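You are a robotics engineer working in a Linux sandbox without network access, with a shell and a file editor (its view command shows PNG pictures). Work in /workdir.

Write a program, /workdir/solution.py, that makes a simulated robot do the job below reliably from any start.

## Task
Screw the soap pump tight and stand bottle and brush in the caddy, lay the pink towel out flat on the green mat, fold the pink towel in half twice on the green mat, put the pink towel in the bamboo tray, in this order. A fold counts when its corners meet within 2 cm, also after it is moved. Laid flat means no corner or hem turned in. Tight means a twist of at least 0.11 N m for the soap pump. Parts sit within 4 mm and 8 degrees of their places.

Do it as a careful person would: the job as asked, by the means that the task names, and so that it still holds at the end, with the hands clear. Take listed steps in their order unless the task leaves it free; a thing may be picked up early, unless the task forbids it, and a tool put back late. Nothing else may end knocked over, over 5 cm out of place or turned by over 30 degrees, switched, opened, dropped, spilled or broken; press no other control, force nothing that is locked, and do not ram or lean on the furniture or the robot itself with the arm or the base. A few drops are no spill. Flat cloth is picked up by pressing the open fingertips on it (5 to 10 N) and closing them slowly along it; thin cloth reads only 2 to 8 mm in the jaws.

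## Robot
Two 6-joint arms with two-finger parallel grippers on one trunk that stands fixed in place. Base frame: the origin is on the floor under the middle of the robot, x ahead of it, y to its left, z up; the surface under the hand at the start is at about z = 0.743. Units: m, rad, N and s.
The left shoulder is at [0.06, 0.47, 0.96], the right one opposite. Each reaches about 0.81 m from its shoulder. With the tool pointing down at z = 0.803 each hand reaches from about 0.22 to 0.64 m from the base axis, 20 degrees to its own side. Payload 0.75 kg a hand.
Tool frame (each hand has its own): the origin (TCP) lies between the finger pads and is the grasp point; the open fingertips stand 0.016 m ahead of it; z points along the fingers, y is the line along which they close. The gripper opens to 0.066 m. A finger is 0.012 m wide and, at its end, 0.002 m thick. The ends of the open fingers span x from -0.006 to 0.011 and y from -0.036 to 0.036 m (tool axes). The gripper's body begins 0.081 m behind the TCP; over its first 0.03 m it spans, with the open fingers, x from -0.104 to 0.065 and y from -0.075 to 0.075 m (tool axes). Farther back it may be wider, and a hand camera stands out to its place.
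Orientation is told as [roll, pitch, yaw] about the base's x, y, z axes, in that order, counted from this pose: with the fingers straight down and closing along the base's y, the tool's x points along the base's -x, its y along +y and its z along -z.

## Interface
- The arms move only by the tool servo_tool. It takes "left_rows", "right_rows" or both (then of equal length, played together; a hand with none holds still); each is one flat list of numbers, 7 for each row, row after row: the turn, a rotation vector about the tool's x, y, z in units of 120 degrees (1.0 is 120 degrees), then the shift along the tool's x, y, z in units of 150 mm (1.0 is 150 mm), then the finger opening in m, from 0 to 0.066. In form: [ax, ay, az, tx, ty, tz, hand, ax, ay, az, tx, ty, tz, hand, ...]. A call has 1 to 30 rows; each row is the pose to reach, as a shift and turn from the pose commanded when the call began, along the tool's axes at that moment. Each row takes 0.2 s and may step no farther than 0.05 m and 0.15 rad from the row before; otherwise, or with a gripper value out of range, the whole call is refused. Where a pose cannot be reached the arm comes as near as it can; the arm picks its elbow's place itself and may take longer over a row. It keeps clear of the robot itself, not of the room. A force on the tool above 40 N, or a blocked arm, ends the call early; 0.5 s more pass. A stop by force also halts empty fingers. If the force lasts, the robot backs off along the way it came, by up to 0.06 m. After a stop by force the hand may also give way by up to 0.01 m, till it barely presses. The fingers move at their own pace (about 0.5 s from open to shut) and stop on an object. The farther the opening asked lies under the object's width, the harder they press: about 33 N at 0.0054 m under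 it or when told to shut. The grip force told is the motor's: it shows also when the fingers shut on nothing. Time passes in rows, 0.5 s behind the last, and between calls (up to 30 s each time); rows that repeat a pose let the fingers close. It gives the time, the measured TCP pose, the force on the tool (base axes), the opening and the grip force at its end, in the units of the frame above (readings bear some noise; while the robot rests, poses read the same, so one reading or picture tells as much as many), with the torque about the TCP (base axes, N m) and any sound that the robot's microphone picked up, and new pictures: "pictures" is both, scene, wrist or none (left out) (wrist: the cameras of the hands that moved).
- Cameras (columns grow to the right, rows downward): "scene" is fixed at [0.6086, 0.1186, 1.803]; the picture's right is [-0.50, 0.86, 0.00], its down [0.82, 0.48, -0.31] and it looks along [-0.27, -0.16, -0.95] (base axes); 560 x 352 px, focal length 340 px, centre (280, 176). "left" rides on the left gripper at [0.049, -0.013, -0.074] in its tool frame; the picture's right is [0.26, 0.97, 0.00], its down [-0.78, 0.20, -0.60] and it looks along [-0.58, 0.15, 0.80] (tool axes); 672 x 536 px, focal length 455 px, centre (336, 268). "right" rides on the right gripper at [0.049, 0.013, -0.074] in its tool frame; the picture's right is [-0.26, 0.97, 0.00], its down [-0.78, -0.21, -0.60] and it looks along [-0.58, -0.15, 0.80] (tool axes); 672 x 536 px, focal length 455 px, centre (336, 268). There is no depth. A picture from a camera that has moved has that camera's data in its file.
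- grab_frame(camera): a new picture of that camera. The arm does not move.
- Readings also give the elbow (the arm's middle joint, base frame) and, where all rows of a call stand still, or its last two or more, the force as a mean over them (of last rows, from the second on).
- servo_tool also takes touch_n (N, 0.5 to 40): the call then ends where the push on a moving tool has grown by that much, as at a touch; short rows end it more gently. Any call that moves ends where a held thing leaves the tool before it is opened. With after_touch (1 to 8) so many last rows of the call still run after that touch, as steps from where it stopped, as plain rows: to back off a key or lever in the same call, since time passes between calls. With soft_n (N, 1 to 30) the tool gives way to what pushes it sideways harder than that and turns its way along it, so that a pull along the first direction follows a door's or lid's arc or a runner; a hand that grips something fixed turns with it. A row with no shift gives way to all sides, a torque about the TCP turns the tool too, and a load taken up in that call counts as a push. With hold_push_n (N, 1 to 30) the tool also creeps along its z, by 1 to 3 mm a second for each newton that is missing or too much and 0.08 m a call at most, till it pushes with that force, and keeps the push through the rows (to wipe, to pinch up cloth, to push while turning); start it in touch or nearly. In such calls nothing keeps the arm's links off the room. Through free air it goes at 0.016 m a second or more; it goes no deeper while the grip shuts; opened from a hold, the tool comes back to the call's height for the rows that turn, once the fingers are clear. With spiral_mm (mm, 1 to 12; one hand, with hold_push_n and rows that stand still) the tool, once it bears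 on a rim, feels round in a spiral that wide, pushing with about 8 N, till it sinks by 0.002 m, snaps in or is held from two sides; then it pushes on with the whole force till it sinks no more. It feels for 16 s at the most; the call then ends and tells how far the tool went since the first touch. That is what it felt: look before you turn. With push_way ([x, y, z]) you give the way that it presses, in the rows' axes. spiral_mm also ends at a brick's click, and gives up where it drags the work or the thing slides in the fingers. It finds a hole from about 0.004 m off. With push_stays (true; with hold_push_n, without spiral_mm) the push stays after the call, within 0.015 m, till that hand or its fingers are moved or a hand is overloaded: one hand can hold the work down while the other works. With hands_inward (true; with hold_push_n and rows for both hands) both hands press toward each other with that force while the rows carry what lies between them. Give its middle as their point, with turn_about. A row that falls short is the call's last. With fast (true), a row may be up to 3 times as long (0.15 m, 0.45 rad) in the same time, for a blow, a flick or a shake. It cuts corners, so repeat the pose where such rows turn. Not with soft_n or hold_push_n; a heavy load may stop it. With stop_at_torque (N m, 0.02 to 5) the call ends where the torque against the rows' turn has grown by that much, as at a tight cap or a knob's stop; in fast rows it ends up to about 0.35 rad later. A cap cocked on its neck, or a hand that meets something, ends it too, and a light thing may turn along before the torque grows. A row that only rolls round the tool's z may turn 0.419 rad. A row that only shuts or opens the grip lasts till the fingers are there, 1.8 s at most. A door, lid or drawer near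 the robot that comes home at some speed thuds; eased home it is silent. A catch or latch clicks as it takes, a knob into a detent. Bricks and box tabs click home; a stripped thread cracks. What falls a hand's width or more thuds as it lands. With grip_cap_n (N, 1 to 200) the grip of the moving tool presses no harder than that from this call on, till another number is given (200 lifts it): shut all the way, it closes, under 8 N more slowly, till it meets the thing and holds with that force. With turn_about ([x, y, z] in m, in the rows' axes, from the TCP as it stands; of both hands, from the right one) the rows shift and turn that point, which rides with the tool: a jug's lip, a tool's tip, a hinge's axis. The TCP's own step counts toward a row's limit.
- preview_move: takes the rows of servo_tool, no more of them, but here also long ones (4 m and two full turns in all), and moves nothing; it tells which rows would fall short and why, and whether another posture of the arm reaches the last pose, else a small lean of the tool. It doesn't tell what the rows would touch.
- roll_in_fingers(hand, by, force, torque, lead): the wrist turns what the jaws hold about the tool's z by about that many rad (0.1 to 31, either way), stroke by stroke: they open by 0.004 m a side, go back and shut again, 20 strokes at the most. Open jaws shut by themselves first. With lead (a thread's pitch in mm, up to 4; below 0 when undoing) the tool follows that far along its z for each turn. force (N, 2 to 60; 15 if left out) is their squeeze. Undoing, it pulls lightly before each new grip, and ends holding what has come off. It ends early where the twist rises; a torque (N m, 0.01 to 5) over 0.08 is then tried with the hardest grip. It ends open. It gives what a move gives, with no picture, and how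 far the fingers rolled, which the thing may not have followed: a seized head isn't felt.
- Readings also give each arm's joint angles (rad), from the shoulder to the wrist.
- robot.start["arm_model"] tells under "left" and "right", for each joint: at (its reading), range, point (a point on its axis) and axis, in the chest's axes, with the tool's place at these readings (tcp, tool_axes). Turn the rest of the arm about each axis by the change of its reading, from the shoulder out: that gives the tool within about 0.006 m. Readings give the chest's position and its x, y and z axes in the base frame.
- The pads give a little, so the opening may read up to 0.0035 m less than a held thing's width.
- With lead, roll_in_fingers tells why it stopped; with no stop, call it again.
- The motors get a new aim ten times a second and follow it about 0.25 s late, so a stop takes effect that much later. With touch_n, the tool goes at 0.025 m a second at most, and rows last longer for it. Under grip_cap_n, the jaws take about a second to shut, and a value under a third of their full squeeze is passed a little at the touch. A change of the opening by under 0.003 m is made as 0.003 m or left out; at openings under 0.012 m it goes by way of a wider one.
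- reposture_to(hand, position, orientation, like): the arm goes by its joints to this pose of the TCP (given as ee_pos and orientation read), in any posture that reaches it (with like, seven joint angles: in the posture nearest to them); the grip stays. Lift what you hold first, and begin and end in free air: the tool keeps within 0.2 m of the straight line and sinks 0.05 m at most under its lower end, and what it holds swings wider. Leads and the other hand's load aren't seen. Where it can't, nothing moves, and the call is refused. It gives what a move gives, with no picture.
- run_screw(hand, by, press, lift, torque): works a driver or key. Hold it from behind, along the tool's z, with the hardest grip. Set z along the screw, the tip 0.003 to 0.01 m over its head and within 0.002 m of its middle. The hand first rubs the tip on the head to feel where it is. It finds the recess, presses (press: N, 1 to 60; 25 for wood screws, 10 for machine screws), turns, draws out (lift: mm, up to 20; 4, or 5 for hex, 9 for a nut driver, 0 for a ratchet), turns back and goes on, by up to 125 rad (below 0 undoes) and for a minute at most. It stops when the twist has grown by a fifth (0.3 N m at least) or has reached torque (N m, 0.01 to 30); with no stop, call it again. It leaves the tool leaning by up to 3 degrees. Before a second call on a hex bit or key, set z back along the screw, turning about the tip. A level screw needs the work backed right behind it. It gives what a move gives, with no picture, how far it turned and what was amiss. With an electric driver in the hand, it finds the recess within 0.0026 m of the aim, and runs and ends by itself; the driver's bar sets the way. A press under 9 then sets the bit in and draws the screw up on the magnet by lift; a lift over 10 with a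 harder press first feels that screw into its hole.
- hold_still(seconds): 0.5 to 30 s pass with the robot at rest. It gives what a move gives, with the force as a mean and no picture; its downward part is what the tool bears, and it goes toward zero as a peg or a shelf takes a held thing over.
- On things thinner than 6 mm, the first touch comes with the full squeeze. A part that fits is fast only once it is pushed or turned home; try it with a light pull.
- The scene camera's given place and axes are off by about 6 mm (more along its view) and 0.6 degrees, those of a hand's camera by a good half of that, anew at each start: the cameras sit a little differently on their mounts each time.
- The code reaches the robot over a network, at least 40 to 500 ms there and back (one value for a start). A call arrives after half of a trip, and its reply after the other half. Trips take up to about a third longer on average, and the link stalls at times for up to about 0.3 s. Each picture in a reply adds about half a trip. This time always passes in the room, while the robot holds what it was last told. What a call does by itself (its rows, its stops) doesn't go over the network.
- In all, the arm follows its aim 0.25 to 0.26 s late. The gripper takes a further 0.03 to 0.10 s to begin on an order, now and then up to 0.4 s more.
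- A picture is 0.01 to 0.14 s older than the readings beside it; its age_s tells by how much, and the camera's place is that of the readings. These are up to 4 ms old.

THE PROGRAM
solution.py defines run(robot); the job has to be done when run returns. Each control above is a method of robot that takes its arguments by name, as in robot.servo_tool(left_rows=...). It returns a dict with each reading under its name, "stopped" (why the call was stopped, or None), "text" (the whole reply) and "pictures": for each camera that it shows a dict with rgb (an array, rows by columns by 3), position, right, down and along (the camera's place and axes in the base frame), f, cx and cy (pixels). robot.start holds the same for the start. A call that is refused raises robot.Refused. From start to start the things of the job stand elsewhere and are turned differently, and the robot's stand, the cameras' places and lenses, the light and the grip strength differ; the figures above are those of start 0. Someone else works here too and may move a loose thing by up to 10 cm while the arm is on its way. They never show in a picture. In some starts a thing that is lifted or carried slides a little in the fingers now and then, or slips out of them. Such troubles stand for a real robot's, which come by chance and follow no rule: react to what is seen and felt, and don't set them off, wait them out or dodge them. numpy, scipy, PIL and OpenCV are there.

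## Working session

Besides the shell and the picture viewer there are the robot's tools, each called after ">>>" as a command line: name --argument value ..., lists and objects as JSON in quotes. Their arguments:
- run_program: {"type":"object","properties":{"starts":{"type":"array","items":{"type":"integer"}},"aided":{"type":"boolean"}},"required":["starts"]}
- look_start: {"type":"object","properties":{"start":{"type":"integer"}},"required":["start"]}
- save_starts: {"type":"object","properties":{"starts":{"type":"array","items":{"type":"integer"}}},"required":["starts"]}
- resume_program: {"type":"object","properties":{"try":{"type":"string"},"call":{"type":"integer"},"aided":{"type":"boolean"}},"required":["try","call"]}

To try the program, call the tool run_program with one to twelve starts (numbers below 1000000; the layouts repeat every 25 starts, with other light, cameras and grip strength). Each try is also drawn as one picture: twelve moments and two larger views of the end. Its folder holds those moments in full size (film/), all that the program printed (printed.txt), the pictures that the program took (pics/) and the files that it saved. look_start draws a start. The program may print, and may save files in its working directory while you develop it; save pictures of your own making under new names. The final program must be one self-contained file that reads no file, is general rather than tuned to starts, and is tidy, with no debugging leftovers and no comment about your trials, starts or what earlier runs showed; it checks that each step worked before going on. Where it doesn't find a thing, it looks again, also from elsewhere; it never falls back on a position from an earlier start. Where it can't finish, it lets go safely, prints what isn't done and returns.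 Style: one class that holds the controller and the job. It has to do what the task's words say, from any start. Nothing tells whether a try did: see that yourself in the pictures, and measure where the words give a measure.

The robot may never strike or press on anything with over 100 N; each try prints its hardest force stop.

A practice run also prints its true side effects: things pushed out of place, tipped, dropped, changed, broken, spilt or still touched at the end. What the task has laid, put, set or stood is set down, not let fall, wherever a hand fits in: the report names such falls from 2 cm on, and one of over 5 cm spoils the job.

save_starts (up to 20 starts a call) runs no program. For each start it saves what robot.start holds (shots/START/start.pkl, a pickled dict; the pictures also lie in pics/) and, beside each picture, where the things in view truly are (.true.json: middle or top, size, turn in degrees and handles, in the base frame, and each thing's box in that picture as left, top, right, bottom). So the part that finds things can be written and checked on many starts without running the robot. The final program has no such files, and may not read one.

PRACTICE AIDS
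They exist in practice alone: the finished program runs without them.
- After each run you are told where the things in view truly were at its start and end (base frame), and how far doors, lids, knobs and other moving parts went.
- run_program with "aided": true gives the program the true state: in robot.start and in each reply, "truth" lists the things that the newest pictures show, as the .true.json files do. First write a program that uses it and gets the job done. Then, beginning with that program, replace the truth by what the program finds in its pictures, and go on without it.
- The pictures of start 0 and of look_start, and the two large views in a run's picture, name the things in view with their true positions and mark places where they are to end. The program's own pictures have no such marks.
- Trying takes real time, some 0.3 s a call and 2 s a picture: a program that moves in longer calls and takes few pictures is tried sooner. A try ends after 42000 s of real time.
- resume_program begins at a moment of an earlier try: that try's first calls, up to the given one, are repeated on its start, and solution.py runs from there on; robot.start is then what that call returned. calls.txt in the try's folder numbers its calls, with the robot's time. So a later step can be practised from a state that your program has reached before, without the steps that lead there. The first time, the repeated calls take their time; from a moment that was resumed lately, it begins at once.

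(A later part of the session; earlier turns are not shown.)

>>> run_program --starts '[512,513,514,515,516,517,518,519,520,521,522,523]' --aided true

```text
start 512: the program ran to its end; ended at 896 s after 598 calls; force stops 0; side effects: guest towel is still touched; picture: runs/030_start512/film.png
truly, at the start (base frame, m): stone caddy middle [0.285, 0.321, 0.757], turned -86.0 degrees; soap bottle middle [0.639, 0.296, 0.794], turned -24.0 degrees; nail brush middle [0.465, 0.352, 0.773], turned -86.0 degrees; soap pump middle [0.283, 0.43, 0.753], turned 84.0 degrees; pink towel middle [0.681, -0.224, 0.767], its own corners [[0.696, -0.299, 0.743], [0.747, -0.215, 0.743], [0.68, -0.087, 0.743], [0.667, -0.284, 0.807]], 19% lying open; green mat top [0.38, -0.005, 0.743], turned -90.0 degrees; towel tray top [0.37, -0.395, 0.746], turned -90.0 degrees; bamboo tray middle [0.37, -0.395, 0.751], turned -90.0 degrees
truly, at the end (base frame, m): stone caddy middle [0.285, 0.321, 0.757], turned -86.0 degrees; soap bottle middle [0.316, 0.322, 0.804], turned -122.0 degrees; nail brush middle [0.249, 0.319, 0.783], turned -62.0 degrees; soap pump middle [0.316, 0.317, 0.867], turned 2.0 degrees; pink towel middle [0.384, -0.113, 1.19], its own corners [[0.375, -0.168, 1.316], [0.357, -0.171, 1.2], [0.365, -0.102, 1.036], [0.41, -0.155, 1.015]], 12% lying open; green mat top [0.38, -0.005, 0.743], turned -90.0 degrees; towel tray top [0.37, -0.396, 0.746], turned -90.0 degrees
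[264.6 r1168] IN soap bottle with its pump
[305.3 r1311] IN brush
[306.4 r1314] FILLED
[306.4 r1314] DEPTH 0.034
[448.9 r2665] FLAT 0.99 1
[471.6 r2808] FOLD1 [[-15, -12, 13], [7, -2, 18]]
[471.6 r2808] RETRY RuntimeError('the corners of the first fold do not meet') ['put_towel_away', 'put_towel_away', 'fold_long', 'fold_long']
Attempt 1 to fold the towel twice failed: the corners of the first fold do not meet.
[482.5 r2832] DEPTH 0.041
[615.0 r3831] FLAT 0.98 1
[637.8 r3979] FOLD1 [[0, -9, 18], [2, -1, 11]]
[672.5 r4217] FOLD2 12.1 [[0, 0, 0], [2, -1, 5], [5, -11, 9], [4, 0, 23]]
[729.4 r4753] TRAY 16.3 [[0, 0, 0], [-1, -4, 8], [7, 1, 17], [-5, -10, 20]]
[729.4 r4753] SUCCESS
[729.4 r4753] RETRY RuntimeError('again') ['put_towel_away']
Attempt 2 to lay the towel out flat failed: again.
[736.5 r4773] DEPTH 0.034
[896.3 r7018] TIMEUP

start 513: the program ran to its end; ended at 919 s after 592 calls; force stops 2, the hardest at 56 N; side effects: none; picture: runs/030_start513/film.png
truly, at the start (base frame, m): stone caddy middle [0.299, 0.344, 0.757], turned -98.0 degrees; soap bottle middle [0.508, 0.331, 0.794], turned -138.0 degrees; nail brush middle [0.358, 0.471, 0.773], turned -120.0 degrees; soap pump middle [0.426, 0.366, 0.753], turned -118.0 degrees; pink towel middle [0.607, -0.299, 0.767], its own corners [[0.617, -0.377, 0.743], [0.676, -0.296, 0.743], [0.622, -0.164, 0.743], [0.613, -0.357, 0.795]], 19% lying open; green mat top [0.38, -0.005, 0.743], turned -90.0 degrees; towel tray top [0.37, -0.395, 0.746], turned -90.0 degrees; bamboo tray middle [0.37, -0.395, 0.751], turned -90.0 degrees
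truly, at the end (base frame, m): stone caddy middle [0.299, 0.344, 0.757], turned -98.0 degrees; soap bottle middle [0.329, 0.34, 0.804], turned 108.0 degrees; nail brush middle [0.263, 0.35, 0.783], turned -133.0 degrees; soap pump middle [0.328, 0.335, 0.867], turned -12.0 degrees; pink towel middle [0.395, -0.022, 0.746], its own corners [[0.25, -0.24, 0.748], [0.546, -0.238, 0.746], [0.55, 0.189, 0.746], [0.256, 0.198, 0.746]], 98% lying open; green mat top [0.38, -0.005, 0.743], turned -90.0 degrees; towel tray top [0.37, -0.396, 0.746], turned -90.0 degrees; bamboo tray middle [0.37, -0.396, 0.751], turned -90.0 degrees
[270.9 r1155] IN soap bottle with its pump
[310.0 r1292] IN brush
[311.2 r1295] FILLED
[311.2 r1295] DEPTH 0.041
[410.5 r2300] RETRY RuntimeError('the towel could not be moved') ['put_towel_away', 'put_towel_away', 'spread_towel', 'shake_out', 'lay_out', 'lay_down', 'carry_cloth']
Attempt 1 to lay the towel out flat failed: the towel could not be moved.
[419.8 r2391] DEPTH 0.034
[680.3 r4649] FLAT 0.97 1
[703.7 r4795] FOLD1 [[12, -6, 14], [2, 0, 12]]
[740.1 r5097] FOLD2 26.7 [[0, 0, 0], [3, 1, 5], [14, -3, 11], [8, 23, 18]]
[740.1 r5097] RETRY RuntimeError('the corners of the folded towel lie 28 mm apart') ['put_towel_away', 'put_towel_away', 'fold_across', 'fold_across', 'fold_across']
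Attempt 2 to fold the towel twice failed: the corners of the folded towel lie 28 mm apart.
[750.4 r5130] DEPTH 0.041
[918.6 r7004] TIMEUP

start 514: the program ran to its end; ended at 899 s after 624 calls; force stops 0; side effects: guest towel is still touched; picture: runs/030_start514/film.png
truly, at the start (base frame, m): stone caddy middle [0.34, 0.373, 0.757], turned -91.0 degrees; soap bottle middle [0.708, 0.3, 0.794], turned -145.0 degrees; nail brush middle [0.279, 0.479, 0.773], turned -62.0 degrees; soap pump middle [0.469, 0.407, 0.753], turned -52.0 degrees; pink towel middle [0.63, -0.245, 0.768], its own corners [[0.637, -0.324, 0.743], [0.69, -0.237, 0.743], [0.624, -0.107, 0.744], [0.676, -0.242, 0.811]], 18% lying open; green mat top [0.43, 0.045, 0.743], turned -90.0 degrees; towel tray top [0.42, -0.345, 0.746], turned -90.0 degrees; bamboo tray middle [0.42, -0.345, 0.751], turned -90.0 degrees
truly, at the end (base frame, m): stone caddy middle [0.34, 0.373, 0.757], turned -91.0 degrees; soap bottle middle [0.37, 0.372, 0.804], turned 109.0 degrees; nail brush middle [0.305, 0.372, 0.783], turned -55.0 degrees; soap pump middle [0.37, 0.367, 0.867], turned -2.0 degrees; pink towel middle [0.343, 0.026, 0.752], its own corners [[0.272, 0.247, 0.749], [0.32, 0.235, 0.764], [0.303, -0.185, 0.759], [0.259, -0.187, 0.746]], 50% lying open; green mat top [0.43, 0.045, 0.743], turned -90.0 degrees; towel tray top [0.425, -0.357, 0.746], turned -94.0 degrees; bamboo tray middle [0.425, -0.357, 0.751], turned -94.0 degrees
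[248.1 r1070] IN soap bottle with its pump
[285.7 r1205] IN brush
[286.8 r1208] FILLED
[286.8 r1208] DEPTH 0.034
[454.6 r2692] FLAT 0.99 1
[477.2 r2830] FOLD1 [[7, -7, 13], [3, 1, 18]]
[510.4 r3031] FOLD2 15.6 [[0, 0, 0], [1, 2, 8], [13, -8, 18], [4, 2, 20]]
[555.2 r3328] TRAY 14.9 [[0, 0, 0], [-9, -11, 14], [1, 0, 22], [-10, -3, 32]]
[555.2 r3328] SUCCESS
[555.2 r3328] RETRY RuntimeError('again') ['put_towel_away']
Attempt 1 to lay the towel out flat failed: again.
[561.5 r3339] DEPTH 0.041
[883.9 r6894] FLAT 0.98 -1
[899.4 r7004] FOLD1 [[48, -12, 15], [44, 2, 13]]
[899.4 r7004] TIMEUP

start 515: the program ran to its end; ended at 959 s after 573 calls; force stops 1, the hardest at 40 N; side effects: guest towel is still touched; picture: runs/030_start515/film.png
truly, at the start (base frame, m): stone caddy middle [0.314, 0.31, 0.757], turned -91.0 degrees; soap bottle middle [0.529, 0.332, 0.794], turned -32.0 degrees; nail brush middle [0.412, 0.398, 0.773], turned -82.0 degrees; soap pump middle [0.426, 0.317, 0.753], turned 54.0 degrees; pink towel middle [0.634, -0.312, 0.767], its own corners [[0.642, -0.395, 0.743], [0.7, -0.311, 0.743], [0.638, -0.162, 0.743], [0.681, -0.355, 0.808]], 19% lying open; green mat top [0.38, -0.005, 0.743], turned -90.0 degrees; towel tray top [0.37, -0.395, 0.746], turned -90.0 degrees; bamboo tray middle [0.37, -0.395, 0.751], turned -90.0 degrees
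truly, at the end (base frame, m): stone caddy middle [0.314, 0.31, 0.757], turned -91.0 degrees; soap bottle middle [0.344, 0.309, 0.804], turned -145.0 degrees; nail brush middle [0.279, 0.31, 0.783], turned 0.0 degrees; soap pump middle [0.343, 0.304, 0.867], turned -6.0 degrees; pink towel middle [0.336, -0.018, 0.749], its own corners [[0.265, -0.235, 0.746], [0.265, -0.225, 0.758], [0.278, 0.191, 0.765], [0.267, 0.2, 0.752]], 53% lying open; green mat top [0.38, -0.005, 0.743], turned -90.0 degrees; towel tray top [0.372, -0.395, 0.746], turned -90.0 degrees; bamboo tray middle [0.372, -0.395, 0.751], turned -90.0 degrees; teal t-shirt middle [0.437, 0.72, 0.742], its own corners (two of the hem, then the upper outer ends) [[0.205, 0.553, 0.742], [0.205, 0.886, 0.742], [0.551, 0.972, 0.743], [0.551, 0.467, 0.743]], the middle of its top edge [0.639, 0.72, 0.742], 100% lying open
[297.2 r1275] IN soap bottle with its pump
[351.4 r1456] IN brush
[353.1 r1460] FILLED
[353.1 r1460] DEPTH 0.041
[476.7 r2705] FLAT 0.95 -1
[504.3 r2882] FOLD1 [[3, -4, 13], [-13, 7, 12]]
[543.9 r3123] FOLD2 23.4 [[0, 0, 0], [-13, 7, 5], [-5, -15, 12], [-12, 3, 17]]
[543.9 r3123] WOULDFAIL the corners of the folded towel lie 20 mm apart
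[601.8 r3493] TRAY 220.7 [[0, 0, 0], [168, -139, 2], [178, -126, 1], [169, -142, 20]]
[601.8 r3493] RETRY RuntimeError('the layers of the folded towel have shifted') ['put_towel_away', 'put_towel_away', 'stow', 'stow', 'check_stowed']
Attempt 1 to put the towel in the tray failed: the layers of the folded towel have shifted.
[612.2 r3510] DEPTH 0.034
[905.2 r6710] FLAT 0.97 1
[932.2 r6912] FOLD1 [[11, -9, 13], [3, 9, 19]]
[932.2 r6912] RETRY RuntimeError('the corners of the first fold do not meet') ['put_towel_away', 'put_towel_away', 'fold_long', 'fold_long']
Attempt 2 to fold the towel twice failed: the corners of the first fold do not meet.
[946.4 r6944] DEPTH 0.041
[958.7 r7008] TIMEUP

start 516: the program ran to its end; ended at 901 s after 637 calls; force stops 1, the hardest at 69 N; side effects: guest towel is still touched; picture: runs/030_start516/film.png
truly, at the start (base frame, m): stone caddy middle [0.307, 0.307, 0.757], turned 81.0 degrees; soap bottle middle [0.473, 0.308, 0.794], turned -139.0 degrees; nail brush middle [0.44, 0.415, 0.773], turned 90.0 degrees; soap pump middle [0.333, 0.4, 0.753], turned -29.0 degrees; pink towel middle [0.633, -0.321, 0.767], its own corners [[0.627, -0.395, 0.743], [0.703, -0.323, 0.743], [0.656, -0.184, 0.743], [0.689, -0.375, 0.798]], 19% lying open; green mat top [0.38, -0.005, 0.743], turned -90.0 degrees; towel tray top [0.37, -0.395, 0.746], turned -90.0 degrees; bamboo tray middle [0.37, -0.395, 0.751], turned -90.0 degrees
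truly, at the end (base frame, m): stone caddy middle [0.308, 0.307, 0.757], turned 81.0 degrees; soap bottle middle [0.279, 0.312, 0.804], turned 115.0 degrees; nail brush middle [0.344, 0.302, 0.783], turned -60.0 degrees; soap pump middle [0.278, 0.306, 0.867], turned -9.0 degrees; pink towel middle [0.334, 0.03, 0.764], its own corners [[0.27, -0.058, 0.778], [0.275, -0.061, 0.79], [0.282, -0.061, 0.791], [0.281, -0.048, 0.821]], 22% lying open; green mat top [0.38, -0.005, 0.743], turned -90.0 degrees; towel tray top [0.37, -0.395, 0.746], turned -90.0 degrees; bamboo tray middle [0.37, -0.395, 0.751], turned -90.0 degrees; teal t-shirt middle [0.437, 0.72, 0.742], its own corners (two of the hem, then the upper outer ends) [[0.205, 0.553, 0.742], [0.205, 0.886, 0.742], [0.551, 0.972, 0.743], [0.551, 0.467, 0.743]], the middle of its top edge [0.639, 0.72, 0.742], 100% lying open
[236.4 r1020] IN soap bottle with its pump
[277.2 r1168] IN brush
[278.3 r1170] FILLED
[278.3 r1170] DEPTH 0.034
[538.5 r3502] FLAT 0.97 1
[561.5 r3620] FOLD1 [[8, -11, 19], [3, -2, 15]]
[595.5 r3869] FOLD2 17.8 [[0, 0, 0], [1, -2, 7], [11, -14, 13], [4, -2, 26]]
[641.6 r4214] TRAY 14.1 [[0, 0, 0], [-7, -6, 10], [3, 4, 23], [-6, -6, 30]]
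[641.6 r4214] SUCCESS
[641.6 r4214] RETRY RuntimeError('again') ['put_towel_away']
Attempt 1 to lay the towel out flat failed: again.
[647.7 r4227] DEPTH 0.041
[819.9 r6351] FLAT 0.99 -1
[843.3 r6531] FOLD1 [[11, -12, 23], [11, 2, 24]]
[877.4 r6801] FOLD2 9.4 [[0, 0, 0], [4, 1, 9], [8, -3, 13], [3, 5, 26]]
[901.1 r7004] TRAY 14.9 [[0, 0, 0], [5, -3, 12], [11, -3, 13], [11, 10, 43]]
[901.1 r7004] TIMEUP

start 517: the program ran to its end; ended at 1070 s after 634 calls; force stops 0; side effects: guest towel is still touched; picture: runs/030_start517/film.png
truly, at the start (base frame, m): stone caddy middle [0.285, 0.326, 0.757], turned -92.0 degrees; soap bottle middle [0.431, 0.407, 0.794], turned 30.0 degrees; nail brush middle [0.274, 0.441, 0.773], turned 152.0 degrees; soap pump middle [0.542, 0.303, 0.753], turned 37.0 degrees; pink towel middle [0.683, -0.228, 0.766], its own corners [[0.681, -0.305, 0.743], [0.758, -0.234, 0.743], [0.709, -0.09, 0.743], [0.727, -0.266, 0.814]], 20% lying open; green mat top [0.38, -0.005, 0.743], turned -90.0 degrees; towel tray top [0.37, -0.395, 0.746], turned -90.0 degrees; bamboo tray middle [0.37, -0.395, 0.751], turned -90.0 degrees
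truly, at the end (base frame, m): stone caddy middle [0.285, 0.326, 0.757], turned -92.0 degrees; soap bottle middle [0.315, 0.325, 0.804], turned -90.0 degrees; nail brush middle [0.248, 0.327, 0.783], turned 134.0 degrees; soap pump middle [0.315, 0.32, 0.867], turned -8.0 degrees; pink towel middle [0.361, -0.381, 0.761], its own corners [[0.469, -0.44, 0.749], [0.457, -0.443, 0.753], [0.478, -0.44, 0.761], [0.46, -0.457, 0.768]], 25% lying open; green mat top [0.38, -0.005, 0.743], turned -90.0 degrees; towel tray top [0.37, -0.395, 0.746], turned -90.0 degrees; bamboo tray middle [0.37, -0.395, 0.751], turned -90.0 degrees; teal t-shirt middle [0.436, 0.72, 0.742], its own corners (two of the hem, then the upper outer ends) [[0.205, 0.553, 0.742], [0.205, 0.886, 0.742], [0.551, 0.972, 0.743], [0.551, 0.468, 0.743]], the middle of its top edge [0.639, 0.72, 0.742], 100% lying open
[262.7 r1098] TOPPLED [[0.378, 0.046, 0.768], 90, -82.0]
[262.7 r1098] RETRY RuntimeError('toppled') ['stand_in_caddy', 'topple']
Attempt 1 to stand the bottle in the caddy failed: toppled.
[382.6 r1482] IN soap bottle with its pump
[434.9 r1692] IN brush
[436.7 r1696] FILLED
[436.7 r1696] DEPTH 0.041
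[599.1 r3015] FLAT 0.97 1
[627.4 r3171] FOLD1 [[11, -9, 16], [7, -2, 17]]
[668.5 r3387] FOLD2 10.4 [[0, 0, 0], [7, -1, 11], [10, -3, 17], [2, 2, 24]]
[720.5 r3745] TRAY 9.1 [[0, 0, 0], [-1, 5, 5], [-2, 6, 14], [-1, -3, 20]]
[720.5 r3745] SUCCESS
[720.5 r3745] RETRY RuntimeError('again') ['put_towel_away']
Attempt 1 to lay the towel out flat failed: again.
[730.4 r3771] DEPTH 0.034
[926.1 r5876] FLAT 0.98 1
[953.9 r6089] FOLD1 [[12, -1, 18], [3, 2, 17]]
[995.0 r6387] FOLD2 23.7 [[0, 0, 0], [2, 5, 11], [13, -16, 19], [5, -1, 28]]
[1049.0 r6940] TRAY 20.0 [[0, 0, 0], [-11, -3, 10], [9, -2, 19], [-6, -15, 24]]
[1049.0 r6940] RETRY RuntimeError('the layers of the folded towel have shifted') ['put_towel_away', 'put_towel_away', 'stow', 'stow', 'check_stowed']
Attempt 2 to put the towel in the tray failed: the layers of the folded towel have shifted.
[1060.0 r6967] DEPTH 0.041
[1070.3 r7012] TIMEUP

start 518: the program ran to its end; ended at 975 s after 612 calls; force stops 0; side effects: guest towel is still touched; picture: runs/030_start518/film.png
truly, at the start (base frame, m): stone caddy middle [0.345, 0.356, 0.757], turned -90.0 degrees; soap bottle middle [0.676, 0.25, 0.794], turned 120.0 degrees; nail brush middle [0.333, 0.453, 0.773], turned -26.0 degrees; soap pump middle [0.52, 0.427, 0.753], turned -47.0 degrees; pink towel middle [0.667, -0.233, 0.768], its own corners [[0.648, -0.311, 0.743], [0.733, -0.251, 0.743], [0.711, -0.102, 0.743], [0.715, -0.249, 0.802]], 18% lying open; green mat top [0.43, 0.045, 0.743], turned -90.0 degrees; towel tray top [0.42, -0.345, 0.746], turned -90.0 degrees; bamboo tray middle [0.42, -0.345, 0.751], turned -90.0 degrees
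truly, at the end (base frame, m): stone caddy middle [0.346, 0.356, 0.757], turned -90.0 degrees; nail brush middle [0.311, 0.356, 0.783], turned 13.0 degrees; pink towel middle [0.381, -0.08, 1.33], its own corners [[0.41, -0.157, 1.221], [0.404, -0.112, 1.452], [0.386, -0.124, 1.45], [0.392, -0.133, 1.439]], 10% lying open; green mat top [0.43, 0.045, 0.743], turned -90.0 degrees; towel tray top [0.421, -0.345, 0.746], turned -90.0 degrees
[284.7 r1196] IN soap bottle with its pump
[288.4 r1207] NOPUSH
[329.1 r1347] IN brush
[330.7 r1350] FILLED
[330.7 r1350] DEPTH 0.034
[516.3 r3072] FLAT 0.99 1
[541.6 r3216] FOLD1 [[11, -11, 12], [6, -1, 14]]
[580.0 r3409] FOLD2 21.3 [[0, 0, 0], [4, -2, 5], [16, -14, 10], [1, -4, 19]]
[632.0 r3787] TRAY 16.2 [[0, 0, 0], [6, 0, 21], [15, 6, 26], [13, -9, 31]]
[632.0 r3787] SUCCESS
[632.0 r3787] RETRY RuntimeError('again') ['put_towel_away']
Attempt 1 to lay the towel out flat failed: again.
[640.5 r3806] DEPTH 0.041
[826.1 r5726] FLAT 0.99 1
[851.8 r5935] FOLD1 [[9, -12, 18], [2, 3, 14]]
[890.0 r6229] FOLD2 9.4 [[0, 0, 0], [1, 3, 7], [8, -3, 13], [0, 2, 24]]
[937.3 r6704] TRAY 14.0 [[0, 0, 0], [-3, 2, 12], [-2, 4, 18], [-2, -10, 17]]
[937.3 r6704] SUCCESS
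[937.3 r6704] RETRY RuntimeError('again') ['put_towel_away']
Attempt 2 to lay the towel out flat failed: again.
[945.8 r6723] DEPTH 0.034
[974.7 r7030] TIMEUP

start 519: the program ran to its end; ended at 896 s after 538 calls; force stops 0; side effects: guest towel is still touched; picture: runs/030_start519/film.png
truly, at the start (base frame, m): stone caddy middle [0.343, 0.373, 0.757], turned -104.0 degrees; soap bottle middle [0.567, 0.356, 0.794], turned 103.0 degrees; nail brush middle [0.479, 0.4, 0.773], turned -144.0 degrees; soap pump middle [0.664, 0.331, 0.753], turned 89.0 degrees; pink towel middle [0.655, -0.254, 0.768], its own corners [[0.643, -0.334, 0.743], [0.724, -0.27, 0.743], [0.697, -0.122, 0.743], [0.691, -0.294, 0.807]], 18% lying open; green mat top [0.43, 0.045, 0.743], turned -90.0 degrees; towel tray top [0.42, -0.345, 0.746], turned -90.0 degrees; bamboo tray middle [0.42, -0.345, 0.751], turned -90.0 degrees
truly, at the end (base frame, m): stone caddy middle [0.343, 0.373, 0.757], turned -104.0 degrees; soap bottle middle [0.373, 0.366, 0.804], turned -19.0 degrees; nail brush middle [0.309, 0.382, 0.783], turned -34.0 degrees; soap pump middle [0.371, 0.361, 0.867], turned -18.0 degrees; pink towel middle [0.389, 0.083, 1.212], its own corners [[0.403, 0.083, 0.956], [0.305, 0.016, 1.082], [0.378, 0.122, 1.438], [0.315, 0.045, 1.233]], 8% lying open; green mat top [0.43, 0.045, 0.743], turned -90.0 degrees; towel tray top [0.42, -0.345, 0.746], turned -90.0 degrees; bamboo tray middle [0.42, -0.345, 0.751], turned -90.0 degrees
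[283.2 r1140] IN soap bottle with its pump
[334.9 r1311] IN brush
[336.4 r1315] FILLED
[336.4 r1315] DEPTH 0.041
[528.4 r3226] FLAT 0.97 1
[553.8 r3344] FOLD1 [[2, -10, 12], [1, -2, 16]]
[591.9 r3525] FOLD2 15.8 [[0, 0, 0], [1, -2, 6], [5, -15, 11], [1, -3, 22]]
[635.9 r3889] TRAY 13.6 [[0, 0, 0], [-3, 3, 16], [2, 9, 23], [-2, -4, 24]]
[635.9 r3889] RETRY RuntimeError('the layers of the folded towel have shifted') ['put_towel_away', 'put_towel_away', 'stow', 'stow', 'check_stowed']
Attempt 1 to put the towel in the tray failed: the layers of the folded towel have shifted.
[646.1 r3916] DEPTH 0.034
[895.8 r7024] TIMEUP

start 520: the program ran to its end; ended at 977 s after 589 calls; force stops 1, the hardest at 50 N; side effects: guest towel is still touched; picture: runs/030_start520/film.png
truly, at the start (base frame, m): stone caddy middle [0.278, 0.308, 0.757], turned -91.0 degrees; soap bottle middle [0.511, 0.362, 0.794], turned 86.0 degrees; nail brush middle [0.461, 0.289, 0.773], turned 165.0 degrees; soap pump middle [0.405, 0.4, 0.753], turned -11.0 degrees; pink towel middle [0.57, -0.314, 0.768], its own corners [[0.571, -0.39, 0.743], [0.637, -0.315, 0.743], [0.592, -0.172, 0.743], [0.602, -0.286, 0.804]], 19% lying open; green mat top [0.38, -0.005, 0.743], turned -90.0 degrees; towel tray top [0.37, -0.395, 0.746], turned -90.0 degrees; bamboo tray middle [0.37, -0.395, 0.751], turned -90.0 degrees
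truly, at the end (base frame, m): stone caddy middle [0.278, 0.308, 0.757], turned -91.0 degrees; soap bottle middle [0.309, 0.307, 0.804], turned -22.0 degrees; nail brush middle [0.242, 0.308, 0.783], turned -167.0 degrees; soap pump middle [0.308, 0.302, 0.867], turned -5.0 degrees; pink towel middle [0.34, -0.098, 1.217], its own corners [[0.379, -0.115, 1.308], [0.374, -0.115, 1.312], [0.372, -0.127, 1.321], [0.374, -0.124, 1.316]], 10% lying open; green mat top [0.38, -0.005, 0.743], turned -90.0 degrees; towel tray top [0.377, -0.393, 0.746], turned -90.0 degrees
[113.2 r 454] RETRY RuntimeError('the left hand cannot reach [0.449 0.111 0.774]') ['screw_on_pump', 'put_on_pump', 'set_upright', 'stand_up', 'set_down', 'move', 'line']
Attempt 1 to screw the soap pump tight failed: the left hand cannot reach [0.449 0.111 0.774].
[316.3 r1340] IN soap bottle with its pump
[365.6 r1514] IN brush
[367.2 r1518] FILLED
[367.2 r1518] DEPTH 0.034
[526.8 r2897] FLAT 0.99 -1
[552.9 r3054] FOLD1 [[-2, -12, 15], [2, -1, 24]]
[594.3 r3293] FOLD2 24.0 [[0, 0, 0], [-4, 3, 6], [10, -11, 10], [3, 12, 17]]
[594.3 r3293] RETRY RuntimeError('the corners of the folded towel lie 24 mm apart') ['put_towel_away', 'put_towel_away', 'fold_across', 'fold_across', 'fold_across']
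Attempt 1 to fold the towel twice failed: the corners of the folded towel lie 24 mm apart.
[606.5 r3315] DEPTH 0.041
[794.5 r5175] FLAT 1.0 1
[821.2 r5406] FOLD1 [[4, -8, 14], [5, 2, 21]]
[862.6 r5776] FOLD2 11.4 [[0, 0, 0], [1, 2, 12], [7, -1, 20], [-2, 6, 21]]
[911.3 r6286] TRAY 11.4 [[0, 0, 0], [-5, -2, 9], [1, -5, 20], [-3, -11, 17]]
[911.3 r6286] SUCCESS
[911.3 r6286] RETRY RuntimeError('again') ['put_towel_away']
Attempt 2 to lay the towel out flat failed: again.
[921.4 r6308] DEPTH 0.034
[976.1 r7020] TIMEUP

start 521: the program ran to its end; ended at 960 s after 576 calls; force stops 0; side effects: guest towel is still touched; picture: runs/030_start521/film.png
truly, at the start (base frame, m): stone caddy middle [0.3, 0.315, 0.757], turned -90.0 degrees; soap bottle middle [0.506, 0.377, 0.794], turned -5.0 degrees; nail brush middle [0.311, 0.402, 0.773], turned 138.0 degrees; soap pump middle [0.431, 0.367, 0.753], turned -26.0 degrees; pink towel middle [0.601, -0.303, 0.768], its own corners [[0.599, -0.38, 0.743], [0.673, -0.305, 0.743], [0.609, -0.157, 0.743], [0.649, -0.348, 0.814]], 19% lying open; green mat top [0.38, -0.005, 0.743], turned -90.0 degrees; towel tray top [0.37, -0.395, 0.746], turned -90.0 degrees; bamboo tray middle [0.37, -0.395, 0.751], turned -90.0 degrees
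truly, at the end (base frame, m): stone caddy middle [0.3, 0.315, 0.757], turned -90.0 degrees; soap bottle middle [0.331, 0.315, 0.804], turned -105.0 degrees; nail brush middle [0.264, 0.314, 0.783], turned -166.0 degrees; soap pump middle [0.33, 0.31, 0.867], turned -6.0 degrees; pink towel middle [0.363, -0.389, 0.762], its own corners [[0.467, -0.459, 0.763], [0.462, -0.453, 0.765], [0.465, -0.453, 0.769], [0.461, -0.453, 0.778]], 23% lying open; green mat top [0.38, -0.005, 0.743], turned -90.0 degrees; bamboo tray middle [0.371, -0.396, 0.751], turned -91.0 degrees; teal t-shirt middle [0.436, 0.72, 0.742], its own corners (two of the hem, then the upper outer ends) [[0.205, 0.553, 0.742], [0.205, 0.886, 0.742], [0.551, 0.972, 0.743], [0.551, 0.468, 0.743]], the middle of its top edge [0.639, 0.72, 0.742], 100% lying open
[301.0 r1290] IN soap bottle with its pump
[348.3 r1456] IN brush
[349.9 r1459] FILLED
[349.9 r1459] DEPTH 0.041
[536.9 r3128] FLAT 0.98 1
[563.2 r3275] FOLD1 [[1, -12, 5], [4, 2, 18]]
[602.8 r3461] FOLD2 11.2 [[0, 0, 0], [2, 3, 6], [6, -6, 14], [1, 4, 20]]
[658.3 r3942] TRAY 16.1 [[0, 0, 0], [-4, -10, 6], [7, -11, 12], [2, -16, 17]]
[658.3 r3942] SUCCESS
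[658.3 r3942] RETRY RuntimeError('again') ['put_towel_away']
Attempt 1 to lay the towel out flat failed: again.
[667.9 r3966] DEPTH 0.034
[856.1 r6109] FLAT 0.99 1
[882.6 r6305] FOLD1 [[0, -12, 6], [-5, 4, 16]]
[922.9 r6655] FOLD2 11.7 [[0, 0, 0], [-4, 4, 12], [6, -2, 19], [-1, 6, 25]]
[958.8 r7016] TRAY 8.5 [[0, 0, 0], [-5, 6, 2], [-2, 6, 6], [-6, 6, 15]]
[958.8 r7016] TIMEUP

start 522: the program ran to its end; ended at 937 s after 599 calls; force stops 1, the hardest at 50 N; side effects: guest towel is still touched; picture: runs/030_start522/film.png
truly, at the start (base frame, m): stone caddy middle [0.328, 0.428, 0.757], turned -113.0 degrees; soap bottle middle [0.46, 0.36, 0.794], turned -74.0 degrees; nail brush middle [0.575, 0.469, 0.773], turned 123.0 degrees; soap pump middle [0.565, 0.376, 0.753], turned 47.0 degrees; pink towel middle [0.564, -0.245, 0.768], its own corners [[0.531, -0.343, 0.743], [0.627, -0.268, 0.743], [0.642, -0.131, 0.743], [0.533, -0.315, 0.799]], 20% lying open; green mat top [0.38, 0.045, 0.743], turned -90.0 degrees; towel tray top [0.37, -0.345, 0.746], turned -90.0 degrees; bamboo tray middle [0.37, -0.345, 0.751], turned -90.0 degrees
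truly, at the end (base frame, m): stone caddy middle [0.329, 0.428, 0.757], turned -113.0 degrees; soap bottle middle [0.356, 0.416, 0.804], turned -23.0 degrees; nail brush middle [0.296, 0.443, 0.783], turned 100.0 degrees; soap pump middle [0.358, 0.421, 0.867], turned 158.0 degrees; pink towel middle [0.406, 0.023, 0.746], its own corners [[0.275, -0.197, 0.746], [0.558, -0.188, 0.747], [0.551, 0.237, 0.746], [0.26, 0.239, 0.746]], 98% lying open; green mat top [0.38, 0.045, 0.743], turned -90.0 degrees; towel tray top [0.394, -0.343, 0.746], turned -89.0 degrees; bamboo tray middle [0.394, -0.343, 0.751], turned -89.0 degrees
[255.3 r1068] IN soap bottle with its pump
[298.3 r1223] IN brush
[299.6 r1227] FILLED
[299.6 r1227] DEPTH 0.034
[443.0 r2573] FLAT 0.95 -1
[466.9 r2736] FOLD1 [[5, -7, 14], [-2, 0, 12]]
[504.1 r2988] FOLD2 17.2 [[0, 0, 0], [-4, 0, 6], [10, -10, 13], [2, 3, 24]]
[551.7 r3334] TRAY 16.2 [[0, 0, 0], [9, -4, 16], [15, 6, 29], [6, -1, 39]]
[551.7 r3334] RETRY RuntimeError('the layers of the folded towel have shifted') ['put_towel_away', 'put_towel_away', 'stow', 'stow', 'check_stowed']
Attempt 1 to put the towel in the tray failed: the layers of the folded towel have shifted.
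[560.4 r3348] DEPTH 0.041
[928.2 r6977] FLAT 0.98 1
[936.8 r7009] FOLD1 [[291, -2, 0], [283, 9, 1]]
[936.8 r7009] TIMEUP

start 523: the program ran to its end; ended at 959 s after 576 calls; force stops 0; side effects: none; picture: runs/030_start523/film.png
truly, at the start (base frame, m): stone caddy middle [0.286, 0.34, 0.757], turned -96.0 degrees; soap bottle middle [0.619, 0.305, 0.794], turned 113.0 degrees; nail brush middle [0.402, 0.315, 0.773], turned -81.0 degrees; soap pump middle [0.335, 0.436, 0.753], turned 169.0 degrees; pink towel middle [0.663, -0.271, 0.767], its own corners [[0.645, -0.342, 0.743], [0.729, -0.286, 0.743], [0.704, -0.138, 0.743], [0.686, -0.329, 0.802]], 19% lying open; green mat top [0.38, -0.005, 0.743], turned -90.0 degrees; towel tray top [0.37, -0.395, 0.746], turned -90.0 degrees; bamboo tray middle [0.37, -0.395, 0.751], turned -90.0 degrees
truly, at the end (base frame, m): stone caddy middle [0.286, 0.339, 0.757], turned -95.0 degrees; soap bottle middle [0.316, 0.337, 0.804], turned 1.0 degrees; nail brush middle [0.25, 0.343, 0.783], turned 57.0 degrees; soap pump middle [0.315, 0.332, 0.867], turned -9.0 degrees; pink towel middle [0.361, -0.378, 0.763], its own corners [[0.46, -0.451, 0.749], [0.456, -0.456, 0.754], [0.468, -0.451, 0.763], [0.459, -0.453, 0.768]], 24% lying open; green mat top [0.38, -0.005, 0.743], turned -90.0 degrees; towel tray top [0.37, -0.397, 0.746], turned -91.0 degrees; teal t-shirt middle [0.437, 0.72, 0.742], its own corners (two of the hem, then the upper outer ends) [[0.205, 0.553, 0.742], [0.205, 0.886, 0.742], [0.551, 0.972, 0.743], [0.551, 0.467, 0.743]], the middle of its top edge [0.639, 0.72, 0.742], 100% lying open; bamboo tray middle [0.37, -0.397, 0.751], turned -91.0 degrees
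[310.3 r1301] IN soap bottle with its pump
[369.5 r1509] IN brush
[371.1 r1513] FILLED
[371.1 r1513] DEPTH 0.041
[542.2 r3252] FLAT 0.99 -1
[569.1 r3376] FOLD1 [[-1, -11, 12], [0, -2, 19]]
[609.4 r3565] FOLD2 10.8 [[0, 0, 0], [-3, -1, 5], [3, -10, 10], [1, 0, 20]]
[664.4 r4022] TRAY 21.1 [[0, 0, 0], [15, 7, 8], [18, 11, 14], [12, 6, 17]]
[664.4 r4022] SUCCESS
[664.4 r4022] RETRY RuntimeError('again') ['put_towel_away']
Attempt 1 to lay the towel out flat failed: again.
[673.7 r4044] DEPTH 0.034
[835.1 r5966] FLAT 0.98 -1
[862.5 r6199] FOLD1 [[2, -12, 15], [1, -1, 20]]
[903.1 r6541] FOLD2 14.2 [[0, 0, 0], [-4, -1, 9], [5, -12, 13], [4, -6, 19]]
[953.5 r6992] TRAY 13.0 [[0, 0, 0], [-4, -5, 5], [8, 0, 14], [-1, -2, 19]]
[953.5 r6992] SUCCESS
[953.5 r6992] RETRY RuntimeError('again') ['put_towel_away']
Attempt 2 to lay the towel out flat failed: again.
[958.4 r7002] TIMEUP
```

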